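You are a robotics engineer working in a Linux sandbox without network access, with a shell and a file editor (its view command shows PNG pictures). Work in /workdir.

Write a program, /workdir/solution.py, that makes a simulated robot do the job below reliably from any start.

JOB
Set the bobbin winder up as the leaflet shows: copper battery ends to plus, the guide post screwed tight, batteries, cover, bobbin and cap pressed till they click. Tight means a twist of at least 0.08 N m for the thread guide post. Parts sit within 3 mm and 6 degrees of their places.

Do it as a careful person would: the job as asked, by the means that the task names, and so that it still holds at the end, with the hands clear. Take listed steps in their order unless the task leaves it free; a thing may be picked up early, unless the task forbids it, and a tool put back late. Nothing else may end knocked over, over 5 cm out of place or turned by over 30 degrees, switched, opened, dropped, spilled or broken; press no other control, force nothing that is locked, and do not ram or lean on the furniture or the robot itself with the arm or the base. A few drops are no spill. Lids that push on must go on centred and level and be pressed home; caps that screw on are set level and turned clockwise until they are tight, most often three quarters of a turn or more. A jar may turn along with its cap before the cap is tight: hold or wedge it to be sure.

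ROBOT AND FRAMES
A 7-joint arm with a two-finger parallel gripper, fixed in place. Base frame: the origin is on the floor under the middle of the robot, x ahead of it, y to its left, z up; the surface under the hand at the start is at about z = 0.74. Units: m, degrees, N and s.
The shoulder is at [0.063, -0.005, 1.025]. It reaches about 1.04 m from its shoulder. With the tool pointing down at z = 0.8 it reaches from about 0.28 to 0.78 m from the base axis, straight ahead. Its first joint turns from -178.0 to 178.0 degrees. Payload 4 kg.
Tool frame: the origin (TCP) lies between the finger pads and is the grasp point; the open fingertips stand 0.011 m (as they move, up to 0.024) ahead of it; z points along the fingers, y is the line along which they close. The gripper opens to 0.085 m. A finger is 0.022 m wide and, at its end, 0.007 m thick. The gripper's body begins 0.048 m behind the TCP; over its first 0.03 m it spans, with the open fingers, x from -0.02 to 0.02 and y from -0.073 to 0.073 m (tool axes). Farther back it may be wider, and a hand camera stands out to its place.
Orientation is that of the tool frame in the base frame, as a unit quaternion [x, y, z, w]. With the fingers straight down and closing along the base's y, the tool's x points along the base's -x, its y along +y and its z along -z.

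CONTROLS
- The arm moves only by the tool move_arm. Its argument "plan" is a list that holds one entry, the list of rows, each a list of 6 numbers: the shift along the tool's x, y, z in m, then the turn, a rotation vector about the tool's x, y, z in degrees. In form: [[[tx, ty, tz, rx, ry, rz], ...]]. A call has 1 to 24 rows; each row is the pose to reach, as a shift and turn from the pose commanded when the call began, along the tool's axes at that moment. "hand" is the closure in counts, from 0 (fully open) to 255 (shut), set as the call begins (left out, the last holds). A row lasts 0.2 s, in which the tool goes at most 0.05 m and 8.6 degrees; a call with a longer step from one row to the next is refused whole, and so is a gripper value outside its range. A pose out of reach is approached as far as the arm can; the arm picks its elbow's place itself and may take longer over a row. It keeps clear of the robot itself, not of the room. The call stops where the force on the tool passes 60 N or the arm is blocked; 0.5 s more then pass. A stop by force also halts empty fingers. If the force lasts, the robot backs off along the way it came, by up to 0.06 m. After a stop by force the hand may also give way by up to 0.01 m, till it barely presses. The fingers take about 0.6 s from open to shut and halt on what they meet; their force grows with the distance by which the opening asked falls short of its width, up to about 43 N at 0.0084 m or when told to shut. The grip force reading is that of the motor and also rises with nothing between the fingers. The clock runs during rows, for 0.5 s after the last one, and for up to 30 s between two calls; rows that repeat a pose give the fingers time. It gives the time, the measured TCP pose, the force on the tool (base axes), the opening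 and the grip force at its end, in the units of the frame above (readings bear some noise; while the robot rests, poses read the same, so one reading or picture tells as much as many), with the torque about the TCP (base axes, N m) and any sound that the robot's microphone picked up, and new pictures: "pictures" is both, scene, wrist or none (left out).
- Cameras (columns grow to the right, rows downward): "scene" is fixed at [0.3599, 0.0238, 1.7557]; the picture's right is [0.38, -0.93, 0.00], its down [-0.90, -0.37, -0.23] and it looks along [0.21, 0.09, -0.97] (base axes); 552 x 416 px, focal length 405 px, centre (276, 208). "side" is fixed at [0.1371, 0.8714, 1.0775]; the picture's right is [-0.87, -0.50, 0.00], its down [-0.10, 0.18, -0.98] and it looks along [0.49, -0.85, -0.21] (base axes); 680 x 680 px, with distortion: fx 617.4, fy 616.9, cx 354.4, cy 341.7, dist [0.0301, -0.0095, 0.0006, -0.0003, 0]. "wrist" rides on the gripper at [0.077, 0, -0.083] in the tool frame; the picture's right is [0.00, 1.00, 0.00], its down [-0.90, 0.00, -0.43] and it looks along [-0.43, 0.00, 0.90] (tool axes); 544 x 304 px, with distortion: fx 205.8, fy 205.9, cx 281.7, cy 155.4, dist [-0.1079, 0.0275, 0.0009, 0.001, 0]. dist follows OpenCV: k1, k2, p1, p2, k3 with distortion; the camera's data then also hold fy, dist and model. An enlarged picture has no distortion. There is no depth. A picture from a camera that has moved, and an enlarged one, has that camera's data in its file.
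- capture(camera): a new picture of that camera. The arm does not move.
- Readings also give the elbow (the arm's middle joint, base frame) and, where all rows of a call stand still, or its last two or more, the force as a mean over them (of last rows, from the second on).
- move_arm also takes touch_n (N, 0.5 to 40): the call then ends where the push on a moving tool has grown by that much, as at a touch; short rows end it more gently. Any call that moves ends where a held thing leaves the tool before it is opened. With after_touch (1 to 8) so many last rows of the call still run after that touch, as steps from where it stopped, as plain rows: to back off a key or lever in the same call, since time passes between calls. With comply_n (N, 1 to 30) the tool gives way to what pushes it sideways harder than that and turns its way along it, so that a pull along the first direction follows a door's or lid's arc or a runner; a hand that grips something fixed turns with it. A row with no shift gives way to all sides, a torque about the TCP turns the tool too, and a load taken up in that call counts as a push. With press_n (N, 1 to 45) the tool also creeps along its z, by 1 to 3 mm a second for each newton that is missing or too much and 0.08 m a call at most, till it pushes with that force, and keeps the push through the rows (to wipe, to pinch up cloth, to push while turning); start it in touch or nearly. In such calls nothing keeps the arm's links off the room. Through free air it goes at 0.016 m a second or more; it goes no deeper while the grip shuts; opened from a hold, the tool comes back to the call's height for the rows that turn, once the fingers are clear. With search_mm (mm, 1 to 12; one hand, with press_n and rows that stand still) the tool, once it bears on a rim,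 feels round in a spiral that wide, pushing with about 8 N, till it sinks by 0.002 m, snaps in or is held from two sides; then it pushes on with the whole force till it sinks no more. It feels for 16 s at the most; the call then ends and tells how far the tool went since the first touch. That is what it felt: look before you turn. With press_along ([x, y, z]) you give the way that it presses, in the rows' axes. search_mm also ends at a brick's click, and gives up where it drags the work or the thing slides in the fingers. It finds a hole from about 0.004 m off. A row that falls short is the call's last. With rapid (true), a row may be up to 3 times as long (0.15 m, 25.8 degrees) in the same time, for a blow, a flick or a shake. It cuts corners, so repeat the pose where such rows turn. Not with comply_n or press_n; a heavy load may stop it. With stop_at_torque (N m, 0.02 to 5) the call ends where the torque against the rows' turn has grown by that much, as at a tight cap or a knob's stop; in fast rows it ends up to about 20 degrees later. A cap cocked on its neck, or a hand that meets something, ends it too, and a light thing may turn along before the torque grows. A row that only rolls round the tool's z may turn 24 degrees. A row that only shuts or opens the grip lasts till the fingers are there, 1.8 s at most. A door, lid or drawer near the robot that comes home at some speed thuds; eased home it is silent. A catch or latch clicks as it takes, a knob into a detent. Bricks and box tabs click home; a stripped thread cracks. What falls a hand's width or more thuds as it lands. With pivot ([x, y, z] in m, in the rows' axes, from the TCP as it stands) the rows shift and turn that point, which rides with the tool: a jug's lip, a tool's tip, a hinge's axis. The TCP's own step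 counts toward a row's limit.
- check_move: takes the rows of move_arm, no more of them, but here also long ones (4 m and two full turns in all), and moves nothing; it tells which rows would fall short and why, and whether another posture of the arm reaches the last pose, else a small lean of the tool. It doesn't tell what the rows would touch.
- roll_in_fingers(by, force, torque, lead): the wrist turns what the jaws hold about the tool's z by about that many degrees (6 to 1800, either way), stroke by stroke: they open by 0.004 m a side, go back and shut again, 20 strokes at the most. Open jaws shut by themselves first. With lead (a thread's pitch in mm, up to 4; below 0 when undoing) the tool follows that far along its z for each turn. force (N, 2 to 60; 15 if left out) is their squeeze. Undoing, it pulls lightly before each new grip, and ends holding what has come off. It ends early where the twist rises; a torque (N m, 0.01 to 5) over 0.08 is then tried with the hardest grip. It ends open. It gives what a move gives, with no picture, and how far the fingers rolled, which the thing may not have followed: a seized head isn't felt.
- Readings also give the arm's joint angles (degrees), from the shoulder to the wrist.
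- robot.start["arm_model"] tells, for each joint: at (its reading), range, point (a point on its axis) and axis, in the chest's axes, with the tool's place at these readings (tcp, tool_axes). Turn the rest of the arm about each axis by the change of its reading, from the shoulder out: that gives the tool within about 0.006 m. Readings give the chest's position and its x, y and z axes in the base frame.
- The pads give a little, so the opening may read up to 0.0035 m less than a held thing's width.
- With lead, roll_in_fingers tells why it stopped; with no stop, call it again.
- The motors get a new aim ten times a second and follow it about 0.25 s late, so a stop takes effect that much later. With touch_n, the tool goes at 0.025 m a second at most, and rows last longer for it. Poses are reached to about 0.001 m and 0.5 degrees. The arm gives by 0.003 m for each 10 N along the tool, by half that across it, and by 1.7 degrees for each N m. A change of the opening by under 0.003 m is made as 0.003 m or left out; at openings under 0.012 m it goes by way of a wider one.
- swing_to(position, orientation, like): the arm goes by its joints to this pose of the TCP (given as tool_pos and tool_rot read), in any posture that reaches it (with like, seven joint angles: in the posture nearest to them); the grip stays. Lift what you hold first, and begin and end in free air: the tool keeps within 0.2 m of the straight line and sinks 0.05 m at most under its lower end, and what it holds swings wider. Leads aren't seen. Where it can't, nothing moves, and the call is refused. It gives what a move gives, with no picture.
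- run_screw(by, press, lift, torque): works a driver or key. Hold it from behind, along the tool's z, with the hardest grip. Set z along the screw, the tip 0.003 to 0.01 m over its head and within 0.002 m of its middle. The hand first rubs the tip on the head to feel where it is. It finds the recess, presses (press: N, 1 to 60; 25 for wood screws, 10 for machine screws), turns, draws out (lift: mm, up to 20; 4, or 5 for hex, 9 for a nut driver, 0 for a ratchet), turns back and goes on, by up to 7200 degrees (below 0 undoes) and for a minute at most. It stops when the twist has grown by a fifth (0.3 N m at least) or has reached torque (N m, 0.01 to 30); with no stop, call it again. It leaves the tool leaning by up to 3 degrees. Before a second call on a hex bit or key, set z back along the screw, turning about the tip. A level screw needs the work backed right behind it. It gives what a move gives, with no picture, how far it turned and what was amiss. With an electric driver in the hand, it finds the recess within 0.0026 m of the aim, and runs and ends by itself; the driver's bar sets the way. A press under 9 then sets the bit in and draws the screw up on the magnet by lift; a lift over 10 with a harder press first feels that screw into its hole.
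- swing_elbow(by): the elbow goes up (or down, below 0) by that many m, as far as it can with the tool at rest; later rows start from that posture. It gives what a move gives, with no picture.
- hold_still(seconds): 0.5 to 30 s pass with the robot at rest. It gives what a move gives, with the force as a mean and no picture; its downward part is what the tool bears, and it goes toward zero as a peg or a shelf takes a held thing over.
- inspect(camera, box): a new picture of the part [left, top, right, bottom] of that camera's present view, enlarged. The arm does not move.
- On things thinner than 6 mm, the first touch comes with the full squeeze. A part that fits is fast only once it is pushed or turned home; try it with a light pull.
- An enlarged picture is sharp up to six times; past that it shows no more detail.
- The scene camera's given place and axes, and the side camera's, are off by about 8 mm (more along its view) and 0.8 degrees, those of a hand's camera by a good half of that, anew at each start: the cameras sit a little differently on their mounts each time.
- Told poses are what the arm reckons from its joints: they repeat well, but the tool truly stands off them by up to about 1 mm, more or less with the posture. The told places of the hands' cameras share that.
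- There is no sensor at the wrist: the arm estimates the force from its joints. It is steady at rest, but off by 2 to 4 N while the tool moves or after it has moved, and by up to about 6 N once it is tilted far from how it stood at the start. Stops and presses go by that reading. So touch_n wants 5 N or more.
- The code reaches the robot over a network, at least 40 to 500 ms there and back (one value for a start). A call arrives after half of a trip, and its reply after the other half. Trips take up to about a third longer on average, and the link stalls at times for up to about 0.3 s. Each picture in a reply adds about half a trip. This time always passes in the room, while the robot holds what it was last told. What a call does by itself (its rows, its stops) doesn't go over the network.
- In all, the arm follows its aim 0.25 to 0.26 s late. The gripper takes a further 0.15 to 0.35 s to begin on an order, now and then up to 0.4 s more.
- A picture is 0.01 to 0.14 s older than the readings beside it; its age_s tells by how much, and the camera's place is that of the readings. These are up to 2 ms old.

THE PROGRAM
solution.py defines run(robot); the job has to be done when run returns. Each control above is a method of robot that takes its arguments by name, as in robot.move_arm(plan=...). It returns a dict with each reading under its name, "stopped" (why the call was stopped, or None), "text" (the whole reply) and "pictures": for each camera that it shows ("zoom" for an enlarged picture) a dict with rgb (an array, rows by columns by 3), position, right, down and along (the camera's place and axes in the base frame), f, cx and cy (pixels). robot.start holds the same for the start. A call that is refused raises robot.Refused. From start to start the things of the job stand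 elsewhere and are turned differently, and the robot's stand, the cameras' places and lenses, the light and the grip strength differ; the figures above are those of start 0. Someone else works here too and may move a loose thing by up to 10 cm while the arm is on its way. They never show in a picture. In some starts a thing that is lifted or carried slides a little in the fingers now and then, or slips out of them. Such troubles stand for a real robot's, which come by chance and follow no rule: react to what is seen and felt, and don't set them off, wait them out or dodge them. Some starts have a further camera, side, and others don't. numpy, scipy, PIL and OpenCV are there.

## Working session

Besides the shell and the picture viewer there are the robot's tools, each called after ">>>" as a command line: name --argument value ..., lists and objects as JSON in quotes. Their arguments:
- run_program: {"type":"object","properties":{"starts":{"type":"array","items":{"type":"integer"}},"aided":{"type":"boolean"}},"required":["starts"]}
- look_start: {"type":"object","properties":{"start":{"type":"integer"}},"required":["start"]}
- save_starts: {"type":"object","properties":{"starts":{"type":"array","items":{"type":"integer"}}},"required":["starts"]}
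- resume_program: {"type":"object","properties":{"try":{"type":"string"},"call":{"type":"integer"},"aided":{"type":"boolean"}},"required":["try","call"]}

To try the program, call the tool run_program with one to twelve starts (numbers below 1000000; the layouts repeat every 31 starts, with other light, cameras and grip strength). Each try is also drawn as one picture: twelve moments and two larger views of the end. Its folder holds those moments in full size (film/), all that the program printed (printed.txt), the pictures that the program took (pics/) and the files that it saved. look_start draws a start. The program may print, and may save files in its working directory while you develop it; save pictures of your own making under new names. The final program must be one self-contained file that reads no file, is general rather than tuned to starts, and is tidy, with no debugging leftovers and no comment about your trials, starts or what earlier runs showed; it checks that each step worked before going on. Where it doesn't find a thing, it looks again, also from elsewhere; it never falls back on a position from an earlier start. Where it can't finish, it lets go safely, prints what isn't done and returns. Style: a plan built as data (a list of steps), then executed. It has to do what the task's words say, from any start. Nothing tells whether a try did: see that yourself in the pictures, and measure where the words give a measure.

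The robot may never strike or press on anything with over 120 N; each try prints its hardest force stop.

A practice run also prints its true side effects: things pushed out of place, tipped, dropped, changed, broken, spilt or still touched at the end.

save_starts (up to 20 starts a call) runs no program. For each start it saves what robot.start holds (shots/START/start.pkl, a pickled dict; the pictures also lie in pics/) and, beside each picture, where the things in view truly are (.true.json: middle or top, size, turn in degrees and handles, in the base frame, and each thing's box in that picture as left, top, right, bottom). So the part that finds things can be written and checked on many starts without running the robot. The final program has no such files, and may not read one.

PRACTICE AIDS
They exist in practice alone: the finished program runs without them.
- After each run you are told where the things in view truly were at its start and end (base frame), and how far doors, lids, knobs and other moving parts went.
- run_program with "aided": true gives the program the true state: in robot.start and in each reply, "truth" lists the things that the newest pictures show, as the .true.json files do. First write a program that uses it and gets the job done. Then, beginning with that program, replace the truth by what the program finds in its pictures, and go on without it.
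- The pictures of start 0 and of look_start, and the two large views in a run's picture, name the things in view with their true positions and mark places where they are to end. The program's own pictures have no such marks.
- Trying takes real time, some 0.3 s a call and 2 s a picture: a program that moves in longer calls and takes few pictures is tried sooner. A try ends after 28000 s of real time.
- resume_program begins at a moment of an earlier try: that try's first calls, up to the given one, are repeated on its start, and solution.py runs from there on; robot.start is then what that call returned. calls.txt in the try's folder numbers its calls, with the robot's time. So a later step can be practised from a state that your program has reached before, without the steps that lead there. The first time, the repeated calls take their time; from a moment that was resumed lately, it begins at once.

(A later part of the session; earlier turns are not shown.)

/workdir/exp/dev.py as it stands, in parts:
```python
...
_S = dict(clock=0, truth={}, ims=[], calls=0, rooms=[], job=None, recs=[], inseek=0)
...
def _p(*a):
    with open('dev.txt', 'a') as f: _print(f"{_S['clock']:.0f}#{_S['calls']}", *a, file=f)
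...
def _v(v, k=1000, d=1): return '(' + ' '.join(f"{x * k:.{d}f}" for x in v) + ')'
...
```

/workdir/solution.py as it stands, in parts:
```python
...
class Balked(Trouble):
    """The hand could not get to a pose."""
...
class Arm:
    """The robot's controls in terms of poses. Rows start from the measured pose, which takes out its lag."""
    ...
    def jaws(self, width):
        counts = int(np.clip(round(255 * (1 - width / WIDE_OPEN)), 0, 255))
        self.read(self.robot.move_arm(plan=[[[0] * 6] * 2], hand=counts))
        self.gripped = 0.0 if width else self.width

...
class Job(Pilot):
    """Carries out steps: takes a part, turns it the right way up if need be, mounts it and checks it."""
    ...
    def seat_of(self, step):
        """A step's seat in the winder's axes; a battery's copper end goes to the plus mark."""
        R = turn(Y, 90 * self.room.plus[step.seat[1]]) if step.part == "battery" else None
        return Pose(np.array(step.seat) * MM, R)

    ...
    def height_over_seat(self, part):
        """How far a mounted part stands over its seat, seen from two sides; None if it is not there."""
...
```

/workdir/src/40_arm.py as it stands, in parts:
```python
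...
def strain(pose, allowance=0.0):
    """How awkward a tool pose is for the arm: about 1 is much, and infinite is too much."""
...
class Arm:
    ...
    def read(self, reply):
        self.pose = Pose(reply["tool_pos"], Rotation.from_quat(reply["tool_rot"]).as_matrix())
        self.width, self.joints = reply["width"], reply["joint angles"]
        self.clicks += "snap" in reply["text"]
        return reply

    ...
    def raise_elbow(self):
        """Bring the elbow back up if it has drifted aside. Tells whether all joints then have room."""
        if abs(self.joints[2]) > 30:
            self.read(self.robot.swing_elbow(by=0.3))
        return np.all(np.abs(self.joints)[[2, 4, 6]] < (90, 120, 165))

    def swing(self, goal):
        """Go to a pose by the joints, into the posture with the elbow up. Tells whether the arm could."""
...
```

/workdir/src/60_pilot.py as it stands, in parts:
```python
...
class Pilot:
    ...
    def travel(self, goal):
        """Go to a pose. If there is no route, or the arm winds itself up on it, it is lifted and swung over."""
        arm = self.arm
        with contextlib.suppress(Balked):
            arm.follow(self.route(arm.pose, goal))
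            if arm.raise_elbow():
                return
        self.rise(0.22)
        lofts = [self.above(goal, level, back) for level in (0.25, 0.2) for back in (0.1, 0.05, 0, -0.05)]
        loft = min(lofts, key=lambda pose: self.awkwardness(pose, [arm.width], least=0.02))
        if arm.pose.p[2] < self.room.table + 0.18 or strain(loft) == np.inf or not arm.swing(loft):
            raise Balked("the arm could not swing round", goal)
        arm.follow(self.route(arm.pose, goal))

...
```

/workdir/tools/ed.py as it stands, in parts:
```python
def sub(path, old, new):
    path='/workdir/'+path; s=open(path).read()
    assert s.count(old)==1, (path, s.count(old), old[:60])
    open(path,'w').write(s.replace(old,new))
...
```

```bash
cd /workdir && cat src/70_job.py; cat exp/dev.py; cat exp/drop.py
```

```text
# ---------------------------------------------------------------- handling the parts

@dataclass(frozen=True)
class Step:
    """One step of the leaflet; lengths are in mm.

    seat: the part's middle on the winder. clear: how far over its seat it is free of the winder.
    enters: how near to its seat it sinks once it has entered rightly. home: how near it has to be seen in the end.
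    finish: click, screw or rest.
    """
    words: str
    part: str
    seat: tuple
    clear: float
    enters: float
    home: float
    finish: str

    @property
    def slants(self):
        """The slants of the fingers to the part's axis that suit the seat, in groups from the best on."""
        if self.finish == "screw":
            return [0], [0, 4], [0, 4, 8]
        return [range(60, 121, 5) if self.part == "battery" else range(0, 21, 5)]


PLAN = [
    Step("press the first battery in, copper end to plus", "battery", (BAY[0], SLOTS[0], 11.5), 13, 8, 2.5, "click"),
    Step("press the second battery in, copper end to plus", "battery", (BAY[0], SLOTS[1], 11.5), 13, 8, 2.5, "click"),
    Step("press the cover on", "cover", (*BAY, 12), 19, 9, 3.5, "click"),
    Step("screw the guide post tight", "post", (*STUD, 19), 10, 6.3, 2, "screw"),
    Step("press the bobbin on its spindle", "bobbin", (*SPINDLE, 13.3), 13, 6, 3.5, "click"),
    Step("put the spool on its pin", "spool", (*PIN, 21), 55, 8, 4.5, "rest"),
    Step("press the cap on", "cap", (*PIN, 50), 13, 7, 3.5, "click"),
]
TIGHT = 0.12  # N m: half as much again as the job asks
HOVER = 0.05  # m over a grasp


class Job(Pilot):
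    """Carries out steps: takes a part, turns it the right way up if need be, mounts it and checks it."""

    def easiest(self, options, openings, part, limit=np.inf):
        """Of (price, tool pose, anything) options, the least awkward one, as (cost, tool pose, anything)."""
        best = (limit, None, None)
        for floor, price, tool, extra in sorted(((o[0] + strain(o[1]), *o) for o in options), key=lambda o: o[0]):
            if floor >= best[0]:
                break
            cost = price + self.awkwardness(tool, openings, (part,))
            if cost < best[0] and strain(tool.moved(0.08 * Z), allowance=1) < np.inf:
                best = (cost, tool, extra)
        return best

    def placing(self, hold, targets):
        """The easiest way to bring a held part to one of the targets: (cost, tool pose, the part's pose)."""
        poses = [target @ spin for target in targets for spin in hold.part.kind.spins()]
        return self.easiest([(0, pose @ hold.pose.inv, pose) for pose in poses], hold.openings, hold.part)

    def grasping(self, part, targets, slants):
        """The easiest grasp with which a part can also be brought to one of the targets: (tool pose, hold)."""
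        kind, best = part.kind, (np.inf, None)
        level = part.pose @ Pose(R=turn(Z, heading(part.pose.R.T @ Z) * kind.is_round))
        grasps = [(grip, grasp) for grip in kind.grips for grasp in grip.tools(slants)]
        for (spare, surcharge), (grip, grasp) in itertools.product(((11, 0), (5, 1)), grasps):
            price, width, options = surcharge + 0.5 * kind.grips.index(grip), grip.width * MM, []
            for pose in (level @ spin for spin in kind.spins()):
                tool = pose @ grasp
                cant = tool.R[2, 1]
                up, overlap = Z - cant * tool.R[:, 1], -grip.bite * tool.axis[2] + 7 * abs(tool.R[2, 0])
                options += [(price + 0.12 * lift + cant ** 2, tool.moved(lift * MM * up), pose)
                            for lift in np.arange(0, overlap - 1.5, 2) if tool.axis[2] < 0]
            cost, tool, pose = self.easiest(options, (width, width + spare * MM), part, best[0])
            if tool:
                hold = Hold(part, tool.inv @ pose, width, width + spare * MM)
                best = min(best, (cost + self.placing(hold, targets)[0], (tool, hold)), key=lambda pair: pair[0])
        return best[1]

    def spots(self, part, tilt, headings, height):
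        """Poses on free places of the mat. At a heading of nil, the part's top tilts toward the robot."""
        return [part.shape.resting(spot + height * MM * Z, turn(Z, heading(-outward(spot)) + swing) @ turn(Y, tilt))
                for spot in self.room.free_spots(part) for swing in headings]

    def pick(self, tool, hold):
        """Take a part, and note how it sits in the fingers."""
        arm, part = self.arm, hold.part
        arm.jaws(hold.gape)
        self.travel(tool.moved(HOVER * Z))
        part.pose = tool @ hold.pose
        if not self.confirm(part, part.pose.p, 2 * part.shape.radius + 0.02):
            raise Trouble(f"the {part.name} is no longer where it was")
        tool = part.pose @ hold.pose.inv
        arm.move(tool.moved(0.02 * Z))
        if arm.feel(tool, 8, step=0.003):
            raise Balked(f"the fingers met something on the way to the {part.name}", tool)
        arm.jaws(0)
        if abs(arm.width - hold.width) > 0.003:
            arm.jaws(max(hold.gape, arm.width + 0.005))
            raise Trouble(f"the {part.name} was not gripped as planned")
        taken = arm.pose.inv @ part.pose
        across = taken.R[:, np.abs(taken.R[1]).argmax()]
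        hold.pose = Pose(taken.p * (1, 0, 1), align(across * np.sign(across[1]), Y) @ taken.R)
        hold.clearness, hold.seen = self.see_held(hold, hold.pose, [(2, 1.2, 0.7, 0.4)], sideways=0.004)
        self.hold = hold
        if part.name == "battery":
            self.room.vacated.append(part.pose.p)
        arm.move(tool.moved(HOVER * Z), step=0.015)

    def see_held(self, hold, guess, searches, sideways):
        """The support for the held part, and its pose in the tool's axes as the camera sees it.

        It may have sunk and swivelled between the pads, and moved level by about `sideways`.
        """
        tool, shape = self.arm.pose, hold.part.shape
        view = self.arm.look(tool(guess.p), 2 * shape.radius + 0.012)
        view.lenience = 0.25
        level = unit(np.cross(tool.R[:, 1], Z))
        frame = np.c_[level, tool.R[:, 1], np.cross(level, tool.R[:, 1])]
        poses = [fit(shape, tool @ guess, [view], reaches, (sideways, 3e-4, 0.004, 0.3, 8, 0.3), frame)
                 for reaches in searches]
        return likeliest((support(shape, pose, [view]), tool.inv @ pose) for pose in poses)

    def check_hold(self):
        """Follow a part that has slid in the fingers."""
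        hold = self.hold
        score, seen = self.see_held(hold, hold.seen, ((1.2, 0.7, 0.4), (6, 4, 2, 1.2, 0.7, 0.4)), sideways=2e-5)
        if score < 0.45 * hold.clearness:
            raise Trouble(f"the {hold.part.name} has shifted in the fingers")
        if np.linalg.norm(seen.p - hold.seen.p) > 0.6 * MM or np.linalg.norm(turn_of(seen.R @ hold.seen.R.T)) > 2:
            hold.pose, hold.seen = seen @ hold.seen.inv @ hold.pose, seen

    def let_go(self):
        """Open the fingers a little and lift them off."""
        arm, hold, self.hold = self.arm, self.hold, None
        arm.jaws(max(hold.width, arm.width) + hold.part.kind.slack * MM)
        hold.part.pose = arm.pose @ hold.pose
        arm.move(arm.pose.moved(HOVER * Z), step=0.012)

    def set_down(self, targets, checked=True):
        """Set the held part down on one of the targets."""
        _, tool, target = self.placing(self.hold, targets)
        if tool is None:
            raise Trouble(f"there is no room to set the {self.hold.part.name} down")
        self.travel(tool.moved(0.035 * Z))
        if checked:
            self.check_hold()
            tool = target @ self.hold.pose.inv
            self.arm.move(tool.moved(0.01 * Z))
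        self.arm.feel(tool.moved(-0.008 * Z), 6, step=0.0012)
        self.let_go()

    def seat_of(self, step):
        """A step's seat in the winder's axes; a battery's copper end goes to the plus mark."""
        R = turn(Y, 90 * self.room.plus[step.seat[1]]) if step.part == "battery" else None
        return Pose(np.array(step.seat) * MM, R)

    def way_for(self, step, part):
        """A grasp that suits the seat, or else one to set the part down in a better way: (grasp, where to)."""
        seats = [self.room.winder.pose @ self.seat_of(step)]
        ways = [(seats, slants) for slants in step.slants]
        ways += [(self.spots(part, *stopover), range(0, 141, 5)) for stopover in part.kind.stopovers]
        for targets, slants in ways:
            grasp = self.grasping(part, targets, slants)
            if grasp:
                return grasp, None if targets is seats else targets
        raise Trouble(f"the {part.name} cannot be reached")

    def fetch(self, step, part):
        """Get the part into the fingers in a way that suits its seat, by way of the mat if need be."""
        for _ in range(4):
            self.locate(part)
            grasp, stopover = self.way_for(step, part)
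            self.pick(*grasp)
            if not stopover:
                return
            self.set_down(stopover)
        raise Trouble(f"the {part.name} could not be turned the right way")

    def line_up(self, step):
        """Bring the held part over its seat and measure both there. Gives the part's pose once it is home."""
        winder = self.room.winder
        for _ in range(3):
            _, tool, target = self.placing(self.hold, [winder.pose @ self.seat_of(step)])
            if tool is None:
                raise Trouble(f"the {step.part} cannot be brought to its seat as it is held")
            seat = winder.pose.inv @ target
            self.travel(tool.moved((step.clear + 25) * MM * Z))
            self.check_hold()
            if self.confirm(winder, (target.p + winder.pose.p) / 2, 0.13):
                return winder.pose @ seat
            self.locate(winder)
        raise Trouble("the winder was not found under the hand")

    def enter(self, step, home):
        """Lower the part till it rests. If it stops too high and has not slid, it is on a rim: try round about."""
        arm, hold = self.arm, self.hold

        def height():
            return (arm.pose(hold.pose.p) - home.p)[2] / MM

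        ring = [turn(Z, a) @ X * r * MM for r in (1.3, 2.6) for a in (0, 180, 60, 240, 120, 300)]
        arm.move((home @ hold.pose.inv).moved((step.clear + 12) * MM * Z))
        for shift in [np.zeros(3), *ring]:
            aim = (home @ hold.pose.inv).moved(shift)
            arm.move(aim.moved((step.clear + 4) * MM * Z))
            if not arm.feel(aim.moved(-0.008 * Z), 6, step=0.0015):
                raise Trouble(f"the {step.part} met no seat")
            if height() > step.enters:
                self.check_hold()
            if height() < step.enters:
                return
            arm.move(arm.pose.moved((step.clear + 6 - min(height(), step.clear)) * MM * Z))
        raise Trouble(f"the {step.part} would not enter its seat")

    def press(self, forces):
        """Press straight down, harder each time, till something clicks. Tells whether it has."""
        clicks = self.arm.clicks
        for force in forces:
            self.arm.feel(self.arm.pose.moved(-(12 + 0.35 * force) * MM * Z), force, step=MM)
            if self.arm.clicks > clicks:
                return True
        return False

    def screw(self, part):
        """Turn the post clockwise in strokes as long as there is room for, till it is tight."""
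        arm, begin = self.arm, self.arm.pose
        longest = 140 if angle(begin.axis, -Z) < 2.5 else 30
        stroke = 30
        while stroke < longest and self.awkwardness(begin @ Pose(R=turn(Z, stroke + 10)), [0.033], (part,)) < np.inf:
            stroke += 10
        for _ in range(1700 // stroke):
            if arm.twist(stroke, TIGHT):
                return True
            arm.move(Pose((*begin.p[:2], arm.pose.p[2]), begin.R))
        return False

    def put_in(self, step, part):
        """Bring the held part into its seat, make it fast and let go. One that slips there may have dropped in."""
        home, clicks = self.line_up(step), self.arm.clicks
        part.fast = step.finish == "rest"
        with contextlib.suppress(Slipped):
            self.enter(step, home)
            part.seat = self.seat_of(step)
            if step.finish == "screw":
                part.fast = self.screw(part)
            elif step.finish == "click":
                part.fast = self.arm.clicks > clicks or self.press((14, 24, 34))
        part.seat = self.seat_of(step)
        self.let_go()

    def height_over_seat(self, part):
        """How far a mounted part stands over its seat, seen from two sides; None if it is not there."""
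        winder, whole = self.room.winder, self.room.looks(self.room.winder)
        views = self.close_views(winder.pose(part.seat.p), 0.11)
        winder.pose = fit(whole, winder.pose, views, (5, 3, 1.5, 0.8, 0.5), (0.01, 0.01, 0.002, 1, 1, 5))
        if support(whole, winder.pose, views) < FAINT:
            winder.pose = None
            raise Trouble("the winder is no longer where it was")
        shape = Shape(*part.shape.pieces, backdrop="white" if part.name == "spool" else "ground")
        pose = fit(shape, winder.pose @ part.seat, views, (4, 2.5, 1.5, 0.8, 0.5), (0.001, 0.001, 0.005, 1, 1, 1))
        return (winder.pose.inv(pose.p) - part.seat.p)[2] if support(shape, pose, views) > FAINT else None

    def finish_again(self, step, part, height):
        """Go back to a part that is in its seat but not home: turn it further, or press on it with shut fingers."""
        screwed = step.finish == "screw"
        pose = (self.room.winder.pose @ part.seat).moved(max(0, height) * Z)
        top = pose.p + ((part.shape.points @ pose.R[2]).max() + fingertip(0)) * Z
        grip = part.kind.grips[0]
        tools = [pose @ spin @ grasp for spin in part.kind.spins() for grasp in grip.tools(step.slants[-1])]
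        opening = (grip.width + 11) * MM if screwed else 0
        options = [(angle(tool.axis, -Z) / 5, tool if screwed else Pose(top, tool.R), None) for tool in tools]
        _, tool, _ = self.easiest(options, [opening], part)
        if tool is None:
            raise Trouble(f"the {part.name} cannot be reached on its seat")
        self.arm.jaws(opening)
        self.travel(tool.moved(0.035 * Z))
        self.arm.move(tool.moved(0.015 * Z))
        self.arm.feel(tool, 6)
        done = self.screw(part) if screwed else self.press((25, 33, 40))
        self.arm.move(self.arm.pose.moved(HOVER * Z), step=0.012)
        return done

    def mount(self, step, part):
        """One attempt at a step, up to the check that it has worked."""
        if self.room.winder.pose is None:
            self.locate(self.room.winder)
        if not part.seat:
            self.fetch(step, part)
            self.put_in(step, part)
        for tries_left in (2, 1, 0):
            height = self.height_over_seat(part)
            if height is None:
                part.seat, part.pose, part.fast = None, None, False
                raise Trouble(f"the {part.name} is not on its seat")
            if part.fast and height < step.home * MM:
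                return
            if tries_left:
                part.fast = self.finish_again(step, part, height) or part.fast
        raise Trouble(f"the {part.name} would not go home")

    def recover(self):
        """Get the hand up and empty; what it still holds goes onto the mat, or back to where it was taken."""
        hold = self.hold
        if hold and self.arm.width < hold.width - 0.004:
            hold.part.pose = self.hold = None
        elif hold and hold.part.seat:
            self.let_go()
        self.rise(0.13)
        if self.hold:
            targets = [pose for stopover in hold.part.kind.stopovers[:2] for pose in self.spots(hold.part, *stopover)]
            for height in (0, 0.008, 0.016, 0.03):
                raised = [pose.moved(height * Z) for pose in (*targets, hold.part.pose)]
                if self.placing(hold, raised)[1]:
                    break
            self.set_down(raised, checked=False)

    def persist(self, words, action, *arguments, tries=8):
        """Do something, starting afresh after each trouble. Tells whether it was done."""
        for _ in range(tries):
            try:
                self.recover()
                action(*arguments)
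                return True
            except (Trouble, self.arm.robot.Refused, ValueError, cv2.error) as trouble:
                print(f"{words}: {trouble}")
                if isinstance(trouble, Balked):
                    self.shunned.append(trouble.goal)
        return False


def run(robot):
    job = Job(robot, [step.part for step in PLAN])
    done = 0
    if job.persist("look the table over", job.survey, tries=3):
        for step, part in zip(PLAN, job.room.parts):
            if not job.persist(step.words, job.mount, step, part):
                break
            done += 1
    job.persist("take the hand away", job.rise, 0.3, tries=4)
    print("Not done: " + "; ".join(step.words for step in PLAN[done:]) if PLAN[done:] else "All steps are done.")


# ======== dev wrapper
import time as _time, traceback as _tb, pickle as _pk
np.set_printoptions(precision=1, suppress=True, linewidth=200, floatmode='fixed')
_S = dict(clock=0, truth={}, ims=[], calls=0, rooms=[], job=None, recs=[], inseek=0)
_NAMES = {'battery': 'battery', 'cover': 'battery cover', 'post': 'thread guide post', 'bobbin': 'empty bobbin', 'spool': 'winding spool', 'cap': 'spool cap', 'winder': 'bobbin winder'}
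_print = print
def _p(*a):
    with open('dev.txt', 'a') as f: _print(f"{_S['clock']:.0f}#{_S['calls']}", *a, file=f)
def print(*a): _p('>>>', *a); _print(*a)
def _v(v, k=1000, d=1): return '(' + ' '.join(f"{x * k:.{d}f}" for x in v) + ')'
def _P(pose): return 'None' if pose is None else f"{_v(pose.p, d=0)} t{angle(pose.axis, Z):.0f} az{heading(pose.axis if angle(pose.axis, Z) > 20 else pose.R[:, 0]):.0f}"
def _T(tool): s = stance(tool); return f"{_v(s[:3], d=0)} t{angle(tool.axis, -Z):.0f} r{s[5]:.0f}"
def _true(name, p):
    c = [t for t in _S['truth'].get(_NAMES.get(name), [])]
    if not c or p is None: return ''
    t = min(c, key=lambda t: np.linalg.norm(t['centre'] - p))
    return f"err{_v(p - t['centre'])} tt{t.get('tilt')}"
class _Robot:
    def __init__(s, r): s.r = r; s.start = r.start; s.Refused = r.Refused
    def __getattr__(s, n):
        def f(**k):
            r = getattr(s.r, n)(**k); _S['calls'] += 1
            _S['clock'] = r.get('clock', _S['clock'])
            g = {}
            for t in r.get('truth', []): g.setdefault(t['name'], []).append(t)
            job = _S['job']; held = job and job.hold and _NAMES[job.hold.part.name]
            for name, ts in g.items():
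                old = _S['truth'].get(name)
                if old and name != 'battery' and name not in (held, _S.get('washeld')) and np.linalg.norm(np.subtract(old[0]['centre'], ts[0]['centre'])) > 0.004:
                    _p('MOVED', name, _v(old[0]['centre'], d=0), _v(ts[0]['centre'], d=0))
            if held: _S['washeld'] = held
            elif _S.get('washeld') in g: _S['washeld'] = None
            _S['truth'].update(g)
            if 'joint angles' in r: _S['q'] = r['joint angles']
            ex = [l for l in r['text'].split('\n') if l.startswith(('heard', 'stopped')) or 'out of reach' in l]
            ex = [l[:90] for l in ex if 'as much as was asked' not in l and l != 'heard: snap' and n != 'swing_elbow' and 'the twist at' not in l]
            if ex: _p('!!', n, ex, 'w', r.get('width'), 'q', _v(_S.get('q'), 1, 0))
            return r
        return f
def _draw(view, shape, pose, tag):
    im = np.clip(view.rgb[..., ::-1] * 1.1, 0, 255).astype(np.uint8).copy()
    o = shape.outline(pose, view, 7)
    if len(o):
        d, c = view.edges(o, 3)
        for p, dd, cc in zip(o.pixel, d, c): cv2.circle(im, tuple((p * 16).astype(int)), 20, (0, 255, 0) if cc > 0.5 and abs(dd) < 2 else (0, 0, 255), -1, cv2.LINE_AA, 4)
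    im = cv2.resize(im[:, 72:472], (300, 228), interpolation=cv2.INTER_AREA)
    cv2.putText(im, f"#{_S['calls']} {tag}", (2, 12), 0, 0.42, (0, 0, 0), 3); cv2.putText(im, f"#{_S['calls']} {tag}", (2, 12), 0, 0.42, (0, 255, 255), 1)
    _S['ims'].append((_S['calls'], im))
_support = support
def support(shape, pose, views):
    s = _support(shape, pose, views); _S['prev'] = _S.get('last'); _S['last'] = (s, shape, pose, views); return s
def _wrap(cls, name, say, pre=lambda s, a: None):
    f = getattr(cls, name)
    def g(self, *a, **k):
        t = _time.process_time(); before = pre(self, a)
        try: r = f(self, *a, **k)
        except Trouble:
            if name == 'seek': _S['inseek'] = 0; _p('seek FAILED', a[0].name, ' '.join(_S['recs']))
            raise
        m = say(self, a, r, before)
        if m: _p(name, m, f"[{_time.process_time() - t:.0f}s]" if _time.process_time() - t > 4 else '')
        return r
    setattr(cls, name, g)
def _rec(s, a, r, b):
    if r[1] is not None and (r[0] > 0.4 or not _S['inseek']): _draw(a[1][-1], s.looks(a[0]), r[1], f"{a[0].name} {len(a[1])}v {r[0]:.2f}")
    if _S['inseek']: _S['recs'].append(f"{r[0] * 100:.0f}"); return
    return f"{a[0].name} {r[0]:.2f} {_P(r[1])} {_true(a[0].name, r[1] and r[1].p)}"
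_wrap(Room, 'recognise', _rec)
_wrap(Pilot, 'seek', lambda s, a, r, b: (_S.update(inseek=0), f"{a[0].name} {' '.join(_S['recs'])} {_P(a[0].pose)} {_true(a[0].name, a[0].pose.p)}")[1], lambda s, a: _S.update(inseek=1, recs=[]))
def _last(tag):
    sc, shape, pose, views = _S['last']; _draw(views[-1], shape, pose, f"{tag} {sc:.2f}"); return f"{sc:.2f}"
_wrap(Pilot, 'calibrate', lambda s, a, r, b: f"{_last('calib')} mount {_v(s.arm.mount.p)} {_v(turn_of(s.arm.mount.R), 1)} table {s.room.table * 1000:.1f} W {_P(s.room.winder.pose)} {_true('winder', s.room.winder.pose.p)} plus {list(s.room.plus.values())} white {s.room.white @ PAINTS['teal']:.2f}")
_wrap(Pilot, 'confirm', lambda s, a, r, b: f"{a[0].name} {r} {_last('confirm')} {_v(_S['last'][2].p - b.p)} {turn_of(_S['last'][2].R @ b.R.T)[2]:.1f}", lambda s, a: a[0].pose)
def _dump(s, a):
    r = s.room; f = lambda p: None if p is None else (p.p, p.R)
    _S['rooms'].append(dict(call=_S['calls'], step=PLAN.index(a[0]), table=r.table, tool=f(s.arm.pose), vacated=list(r.vacated), things=[(f(t.pose), f(t.seat)) for t in (r.mat, r.leaflet, r.shirt, r.winder, *r.parts)]))
_wrap(Job, 'way_for', lambda s, a, r, b: f"{a[1].name} {'via mat' if r[1] else 'direct'} {_T(r[0][0])} slant{angle(r[0][1].pose.axis, -Z):.0f} w{r[0][1].width * 1000:.0f}/{r[0][1].gape * 1000:.0f}", _dump)
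_wrap(Job, 'pick', lambda s, a, r, b: f"{_last('held')} d{_v(a[1].seen.p - a[1].pose.p)} {turn_of(a[1].seen.R @ a[1].pose.R.T)[1]:.1f} w{s.arm.width * 1000:.1f}")
def _held(s, a, r, b): _S['last'] = (r[0], _S['last'][1], s.arm.pose @ r[1], _S['last'][3]); _S['held'] = (r[0], _S['last'], r[1], a[1])
_wrap(Job, 'see_held', _held)
def _check(s, a, r, b):
    sc, _S['last'], seen, was = _S['held']; return f"{_last('held')} d{_v(seen.p - was.p)} {turn_of(seen.R @ was.R.T)[1]:.1f} w{s.arm.width * 1000:.1f}"
_wrap(Job, 'check_hold', _check, lambda s, a: _S.update(held=None))
_wrap(Job, 'line_up', lambda s, a, r, b: (_S.update(home=r @ s.hold.pose.inv), f"{_T(_S['home'])} q{_v(_S.get('q'), 1, 0)}")[1])
_wrap(Job, 'set_down', lambda s, a, r, b: f"{_T(s.arm.pose)}")
def _feel(s, a, r, b):
    h = _S.get('home')
    near = h is not None and np.linalg.norm((s.pose.p - h.p)[:2]) < 0.006
    if a[1] == 8 and not r: return
    return f"{a[1]}N {'touch' if r else 'none'} " + (f"home{_v(s.pose.p - h.p)}" if near else f"goal{_v(s.pose.p - a[0].p)}") + ' SNAP' * (s.clicks > b)
_wrap(Arm, 'feel', _feel, lambda s, a: s.clicks)
_wrap(Arm, 'twist', lambda s, a, r, b: _S['tw'].append(f"{a[0]}:{(s.pose.p[2] - _S['home'].p[2]) * 1000:.1f}"))
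_wrap(Job, 'screw', lambda s, a, r, b: f"{r} n{len(_S['tw'])} {' '.join(_S['tw'][:2])} .. {' '.join(_S['tw'][-2:])}", lambda s, a: _S.update(tw=[]))
_wrap(Job, 'height_over_seat', lambda s, a, r, b: f"{a[0].name} {_last('seat')} W{_S['prev'][0]:.2f} {r is not None} off{_v(s.room.winder.pose.inv(_S['last'][2].p) - a[0].seat.p)} {_true(a[0].name, _S['last'][2].p)}")
_wrap(Job, 'finish_again', lambda s, a, r, b: f"{r}")
_wrap(Pilot, 'survey', lambda s, a, r, b: f"shirt {_P(s.room.shirt.pose)}", lambda s, a: _S.update(job=s))
_init = View.__init__
def _vinit(s, picture, *a, **k): _init(s, picture, *a, **k); s.picture = picture
View.__init__ = _vinit
def _f(p): return None if p is None else (p.p, p.R)
def _pack(v): return dict({k: x for k, x in v.picture.items() if k != 'rgb'}, png=cv2.imencode('.png', np.asarray(v.picture['rgb']))[1], mount=_f(v.mount), blocks=[(_f(p), a, b) for p, a, b in v.blocks])
def _state(r): return dict(table=r.table, things=[(_f(t.pose), _f(t.seat)) for t in (r.mat, r.leaflet, r.shirt, r.winder, *r.parts)])
_S['vis'] = []
def _keep(s, a, r, b):
    if len(a[1]) < 2 or r[1] is None: return
    _S['vis'].append(dict(call=_S['calls'], name=a[0].name, views=[_pack(v) for v in a[1]], spots=a[2], pitch=a[3], room=_state(s), truth=_S['truth'].get(_NAMES.get(a[0].name)), got=(r[0], _f(r[1]))))
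    each = [fit(s.looks(a[0]), r[1], [v], (2, 1, 0.5), (0.02, 0.02, 1e-5, 0.01, 0.01, 10)).p for v in a[1]]
    return f"split {_v(each[0] - each[1])}" if np.linalg.norm(each[0] - each[1]) > 0.0007 else None
_wrap(Room, 'recognise', _keep)
_wrap(Arm, 'swing', lambda s, a, r, b: f"{_T(a[0])} from q{_v(b, 1, 0)} to q{_v(s.joints, 1, 0)}", lambda s, a: s.joints)
_wrap(Arm, 'raise_elbow', lambda s, a, r, b: f"{r} {_S['clock'] - b[1]:.1f}s q{_v(b[0], 1, 0)} to q{_v(s.joints, 1, 0)}" if not r or abs(s.joints[2]) > 30 or (b[0] is not s.joints and _S.setdefault('el', []).append(1) is None and len(_S['el']) < 3) else None, lambda s, a: (s.joints, _S['clock']))
_wrap(Pilot, 'touch_deck', lambda s, a, r, b: f"{r * 1000:.1f} seen {s.room.winder.pose.p[2] * 1000:.1f}")
_run = run
def run(robot):
    try: _run(_Robot(robot))
    except Exception: _tb.print_exc(); _p('CRASH', _tb.format_exc()[-400:])
    finally:
        _pk.dump(_S['rooms'], open('rooms.pkl', 'wb'))
        _pk.dump([(c, cv2.imencode('.jpg', im)[1]) for c, im in _S['ims']], open('ims.pkl', 'wb'))
        _pk.dump(_S['vis'], open('vis.pkl', 'wb'))
        _p('cpu', round(_time.process_time()))

# ======== stress: let each part fall once or twice while it is carried; weak in-hand press
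import random as _random
_follow = Arm.follow
_D = dict(done={}, rng=None, armed=None)
def _dfollow(s, poses, **o):
    job = _S['job']
    if _D['rng'] is None: _D['rng'] = _random.Random(int(s.robot.start['tool_pos'][0] * 1e6))
    h = job and job.hold
    if h and not o and len(poses) >= 3 and not h.part.seat and s.gripped and _D['done'].get(id(h.part), 0) < 1 and _D['rng'].random() < 0.45:
        k = _D['rng'].randrange(1, len(poses))
        _follow(s, poses[:k]); _D['done'][id(h.part)] = _D['done'].get(id(h.part), 0) + 1
        _p('DROP', h.part.name, _v(s.pose(h.pose.p), d=0))
        g = s.gripped; s.jaws(g + 0.006); s.robot.hold_still(seconds=0.7); s.jaws(0); s.gripped = g
        return _follow(s, poses[k:])
    return _follow(s, poses, **o)
Arm.follow = _dfollow
```

```bash
cd /workdir && cat > /tmp/e.py <<'EOF'
import sys; sys.path.insert(0,'tools')
from ed import sub
sub('src/40_arm.py', '''        """Bring the elbow back up if it has drifted aside. Tells whether all joints then have room."""
        if abs(self.joints[2]) > 30:
''', '''        """Bring a drifted elbow back up, unless a straight wrist would flip. Tells whether the joints have room."""
        if abs(self.joints[2]) > 30 and abs(self.joints[5]) > 25:
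''')
sub('src/60_pilot.py', '''        if arm.pose.p[2] < self.room.table + 0.18 or strain(loft) == np.inf or not arm.swing(loft):
            raise Balked("the arm could not swing round", goal)
        arm.follow''', '''        if arm.pose.p[2] > self.room.table + 0.18 and strain(loft) < np.inf:
            arm.swing(loft)
        arm.follow''')
EOF
python3 /tmp/e.py && cat src/*.py exp/dev.py > solution.py && python3 -c "import ast;ast.parse(open('solution.py').read())" && grep -n "raise_elbow\|swing\|>>>" runs/032_start216/dev.txt | head -40
```

```text
1:8#1 swing (562 193 1120) t14 r-0 from q(-14 12 26 82 -5 87 -140) to q(20 21 -1 68 0 77 -0) 
51:228#135 raise_elbow True 5.1s q(78 46 43 115 15 -2 -65) to q(56 40 9 114 -81 -22 40) 
54:241#143 raise_elbow False 1.5s q(-17 83 -63 46 -160 -100 117) to q(-14 78 -46 46 -175 -98 125) 
55:244#144 swing (460 122 991) t50 r-58 from q(-16 74 -71 40 -162 -111 108) to q(-16 74 -71 40 -162 -111 108) 
56:244#144 >>> screw the guide post tight: the arm could not swing round
57:244#144 swing (452 145 991) t50 r58 from q(-16 74 -71 40 -162 -111 108) to q(-16 74 -71 40 -162 -111 108) 
58:244#144 >>> screw the guide post tight: the arm could not swing round
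59:244#144 swing (601 -19 991) t40 r51 from q(-16 74 -71 40 -162 -111 108) to q(-16 74 -71 40 -162 -111 108) 
60:244#144 >>> screw the guide post tight: the arm could not swing round
61:250#146 raise_elbow True 1.6s q(-1 58 -34 86 -96 -64 57) to q(9 53 -14 86 -108 -52 60) 
64:263#151 raise_elbow False 2.4s q(-19 62 -60 60 -128 -81 149) to q(-3 50 -15 61 -167 -69 168) 
65:282#153 swing (580 30 991) t2 r-4 from q(-11 51 -40 52 -150 -84 160) to q(4 30 0 77 0 71 -4) 
113:577#288 >>> All steps are done.
```

>>> run_program --starts '[216]' --aided true

```text
start 216: the program ran to its end; ended at 499 s after 261 calls; force stops 0; side effects: none; picture: runs/035_start216/film.png
truly, at the start (base frame, m): bobbin winder middle [0.692, 0.236, 0.791], turned 77.0 degrees; winding spool middle [0.57, 0.422, 0.77], turned -13.0 degrees; battery middle [0.563, 0.03, 0.756], turned -90.0 degrees; battery middle [0.613, 0.03, 0.756], turned -90.0 degrees; battery cover middle [0.723, -0.032, 0.761], turned 31.0 degrees; thread guide post middle [0.542, 0.327, 0.76], turned 4.0 degrees; empty bobbin middle [0.542, 0.27, 0.755], turned 40.0 degrees; spool cap middle [0.495, 0.409, 0.748], turned 100.0 degrees
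truly, at the end (base frame, m): bobbin winder middle [0.693, 0.237, 0.791], turned 77.0 degrees; winding spool middle [0.657, 0.193, 0.8], turned -36.0 degrees; battery middle [0.689, 0.287, 0.79], turned 77.0 degrees; battery middle [0.714, 0.282, 0.79], turned 77.0 degrees; battery cover middle [0.701, 0.284, 0.791], turned 77.0 degrees; thread guide post middle [0.703, 0.167, 0.798], turned -63.0 degrees; empty bobbin middle [0.713, 0.22, 0.793], turned 68.0 degrees; spool cap middle [0.658, 0.192, 0.83], turned 110.0 degrees; bobbin winder board middle [0.637, 0.22, 0.746], turned -90.0 degrees; bobbin winder leaflet middle [0.899, 0.369, 0.873], turned -87.0 degrees
All steps are done.
```

```bash
cd /workdir && grep -n "raise_elbow\|swing\|>>>\|!!" runs/035_start216/dev.txt | head -40; grep -h "height_over_seat" runs/0[23]*/dev.txt | awk '{print $3, $4, $6}' | sort | awk '{a[$1]=a[$1]" "$2} END{for(k in a) print k, substr(a[k],1,120)}'; grep -h "height_over_seat" runs/0[23]*/dev.txt | grep False
```

```text
1:8#1 swing (562 193 1120) t14 r-0 from q(-14 12 26 82 -5 87 -140) to q(20 21 -1 68 0 77 -0) 
51:222#134 raise_elbow True 0.0s q(78 46 43 116 15 -2 -64) to q(78 46 43 116 15 -2 -64) 
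97:498#261 >>> All steps are done.
battery  0.65 0.68 0.68 0.69 0.70 0.71 0.71 0.71 0.71 0.71 0.72 0.72 0.72 0.72 0.72 0.73 0.73 0.73 0.73 0.74 0.74 0.74 0.74 0.74
cap  0.89 0.89 0.90 0.91 0.92 0.92 0.92 0.92 0.92 0.92 0.92 0.92 0.93 0.93 0.93 0.93 0.94 0.94 0.94 0.94 0.94 0.94 0.94 0.95
bobbin  0.45 0.48 0.51 0.52 0.57 0.60 0.61 0.63 0.64 0.65 0.65 0.66 0.66 0.67 0.68 0.69 0.70 0.71 0.71 0.71 0.71 0.72 0.75 0.76
spool  0.38 0.40 0.42 0.43 0.52 0.63 0.67 0.69 0.71 0.72 0.72 0.72 0.73 0.74 0.75 0.75 0.76 0.76 0.76 0.77 0.77 0.78 0.78 0.79
post  0.70 0.74 0.75 0.76 0.76 0.76 0.77 0.77 0.77 0.77 0.78 0.78 0.78 0.79 0.79 0.80 0.80 0.80 0.80 0.81 0.82 0.82 0.83 0.83
cover  0.66 0.67 0.68 0.68 0.70 0.71 0.71 0.72 0.72 0.72 0.72 0.73 0.73 0.73 0.74 0.74 0.74 0.74 0.74 0.75 0.75 0.75 0.76 0.76
```

```bash
cd /workdir && cat > exp/absent.py <<'EOF'

# ======== stress: look for each part on its seat before it is there; drop parts over their seats
import random as _random
_fetch = Job.fetch
_A = dict(done=set(), dropped=set(), rng=None)
def _afetch(s, step, part):
    if id(part) not in _A['done']:
        _A['done'].add(id(part))
        was = part.pose
        part.seat = s.seat_of(step)
        _p('ABSENT-CHECK')
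        s.height_over_seat(part)
        part.seat, part.pose = None, was
    return _fetch(s, step, part)
Job.fetch = _afetch
_feel0 = Arm.feel
def _dfeel(s, goal, force, step=0.002):
    job = _S['job']; h = job and job.hold
    if _A['rng'] is None: _A['rng'] = _random.Random(int(s.robot.start['tool_pos'][0] * 1e6))
    if h and step == 0.0015 and id(h.part) not in _A['dropped']:
        _A['dropped'].add(id(h.part))
        if _A['rng'].random() < 0.6:
            _p('DROP', h.part.name, _v(s.pose(h.pose.p), d=0))
            g = s.gripped; s.jaws(g + 0.006); s.robot.hold_still(seconds=0.7); s.jaws(0); s.gripped = g
    return _feel0(s, goal, force, step)
Arm.feel = _dfeel
EOF
cat src/*.py exp/dev.py exp/absent.py > solution.py
```

```text
(no output)
```

>>> run_program --starts '[4,7,10,13]' --aided true

```text
start 4: the program ran to its end; ended at 517 s after 301 calls; force stops 0; side effects: none; picture: runs/036_start4/film.png
truly, at the start (base frame, m): bobbin winder middle [0.546, 0.077, 0.791], turned -17.0 degrees; winding spool middle [0.673, 0.422, 0.761], turned 161.0 degrees; battery middle [0.513, -0.07, 0.756], turned -90.0 degrees; battery middle [0.563, -0.07, 0.756], turned -90.0 degrees; battery cover middle [0.682, -0.055, 0.761], turned -77.0 degrees; thread guide post middle [0.711, 0.082, 0.757], turned -25.0 degrees; empty bobbin middle [0.681, 0.317, 0.755], turned -170.0 degrees; spool cap middle [0.555, 0.183, 0.757], turned 89.0 degrees; bobbin winder board middle [0.587, 0.12, 0.746], turned -90.0 degrees
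truly, at the end (base frame, m): bobbin winder middle [0.552, 0.078, 0.791], turned -16.0 degrees; winding spool middle [0.673, 0.422, 0.761], turned 161.0 degrees; battery middle [0.596, 0.054, 0.79], turned -16.0 degrees; battery middle [0.568, -0.07, 0.756], turned -90.0 degrees; battery cover middle [0.687, -0.054, 0.761], turned -77.0 degrees; thread guide post middle [0.716, 0.083, 0.757], turned -27.0 degrees; empty bobbin middle [0.685, 0.318, 0.755], turned -170.0 degrees; spool cap middle [0.559, 0.183, 0.757], turned 90.0 degrees; bobbin winder board middle [0.591, 0.12, 0.746], turned -90.0 degrees; bobbin winder leaflet middle [0.877, 0.256, 0.873], turned -86.0 degrees
press the first battery in, copper end to plus: the battery would not go home
press the first battery in, copper end to plus: the battery would not go home
press the first battery in, copper end to plus: the battery would not go home
press the first battery in, copper end to plus: the battery would not go home
press the first battery in, copper end to plus: the battery would not go home
press the first battery in, copper end to plus: the battery would not go home
press the first battery in, copper end to plus: the battery would not go home
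press the first battery in, copper end to plus: the battery would not go home
Not done: press the first battery in, copper end to plus; press the second battery in, copper end to plus; press the cover on; screw the guide post tight; press the bobbin on its spindle; put the spool on its pin; press the cap on

start 7: the program ran to its end; ended at 1174 s after 623 calls; force stops 0; side effects: none; picture: runs/036_start7/film.png
truly, at the start (base frame, m): bobbin winder middle [0.691, 0.169, 0.791], turned 132.0 degrees; winding spool middle [0.804, 0.407, 0.755], turned 90.0 degrees; battery middle [0.592, -0.033, 0.756], turned -88.0 degrees; battery middle [0.642, -0.031, 0.756], turned -88.0 degrees; battery cover middle [0.491, -0.036, 0.752], turned 6.0 degrees; thread guide post middle [0.695, 0.314, 0.76], turned -67.0 degrees; empty bobbin middle [0.477, 0.278, 0.746], turned -142.0 degrees; spool cap middle [0.553, 0.168, 0.757], turned -55.0 degrees
truly, at the end (base frame, m): bobbin winder middle [0.692, 0.168, 0.791], turned 132.0 degrees; winding spool middle [0.709, 0.113, 0.8], turned -151.0 degrees; battery middle [0.668, 0.211, 0.79], turned 132.0 degrees; battery middle [0.649, 0.194, 0.79], turned 133.0 degrees; battery cover middle [0.659, 0.202, 0.791], turned -48.0 degrees; thread guide post middle [0.756, 0.136, 0.798], turned -65.0 degrees; empty bobbin middle [0.718, 0.175, 0.793], turned 178.0 degrees; spool cap middle [0.709, 0.113, 0.83], turned -52.0 degrees; bobbin winder board middle [0.659, 0.16, 0.746], turned -88.0 degrees; bobbin winder leaflet middle [0.92, 0.291, 0.873], turned -92.0 degrees
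screw the guide post tight: the post is not on its seat
All steps are done.

start 10: the program ran to its end; ended at 608 s after 371 calls; force stops 0; side effects: none; picture: runs/036_start10/film.png
truly, at the start (base frame, m): bobbin winder middle [0.598, 0.2, 0.791], turned -91.0 degrees; winding spool middle [0.704, 0.052, 0.77], turned -50.0 degrees; battery middle [0.54, 0.011, 0.756], turned -91.0 degrees; battery middle [0.59, 0.01, 0.756], turned -91.0 degrees; battery cover middle [0.498, 0.118, 0.761], turned -78.0 degrees; thread guide post middle [0.702, 0.368, 0.76], turned -142.0 degrees; empty bobbin middle [0.522, 0.434, 0.755], turned -70.0 degrees; spool cap middle [0.775, 0.322, 0.748], turned 166.0 degrees; bobbin winder board middle [0.618, 0.199, 0.746], turned -91.0 degrees
truly, at the end (base frame, m): bobbin winder middle [0.598, 0.2, 0.791], turned -91.0 degrees; winding spool middle [0.623, 0.252, 0.8], turned -13.0 degrees; battery middle [0.612, 0.152, 0.79], turned -91.0 degrees; battery middle [0.586, 0.152, 0.79], turned -91.0 degrees; battery cover middle [0.599, 0.152, 0.791], turned -91.0 degrees; thread guide post middle [0.573, 0.266, 0.798], turned -76.0 degrees; empty bobbin middle [0.574, 0.212, 0.793], turned -34.0 degrees; spool cap middle [0.623, 0.251, 0.83], turned -176.0 degrees; bobbin winder board middle [0.618, 0.199, 0.746], turned -91.0 degrees; bobbin winder leaflet middle [0.923, 0.294, 0.873], turned -94.0 degrees
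press the bobbin on its spindle: the bobbin is no longer where it was
All steps are done.

start 13: the program ran to its end; ended at 564 s after 328 calls; force stops 0; side effects: none; picture: runs/036_start13/film.png
truly, at the start (base frame, m): bobbin winder middle [0.534, 0.12, 0.791], turned -64.0 degrees; winding spool middle [0.672, 0.123, 0.77], turned -149.0 degrees; battery middle [0.524, -0.051, 0.756], turned -86.0 degrees; battery middle [0.574, -0.047, 0.756], turned -86.0 degrees; battery cover middle [0.713, -0.082, 0.761], turned 176.0 degrees; thread guide post middle [0.653, 0.051, 0.76], turned 73.0 degrees; empty bobbin middle [0.639, 0.264, 0.755], turned 17.0 degrees; spool cap middle [0.654, 0.388, 0.757], turned 79.0 degrees; bobbin winder board middle [0.584, 0.144, 0.746], turned -86.0 degrees
truly, at the end (base frame, m): bobbin winder middle [0.533, 0.121, 0.791], turned -63.0 degrees; winding spool middle [0.53, 0.178, 0.8], turned -110.0 degrees; battery middle [0.545, 0.073, 0.79], turned -63.0 degrees; battery middle [0.567, 0.084, 0.79], turned -64.0 degrees; battery cover middle [0.556, 0.079, 0.791], turned 117.0 degrees; thread guide post middle [0.48, 0.168, 0.798], turned -28.0 degrees; empty bobbin middle [0.506, 0.121, 0.793], turned -15.0 degrees; spool cap middle [0.531, 0.178, 0.83], turned 76.0 degrees; bobbin winder board middle [0.584, 0.144, 0.746], turned -86.0 degrees; bobbin winder leaflet middle [0.872, 0.283, 0.873], turned -82.0 degrees
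All steps are done.
```

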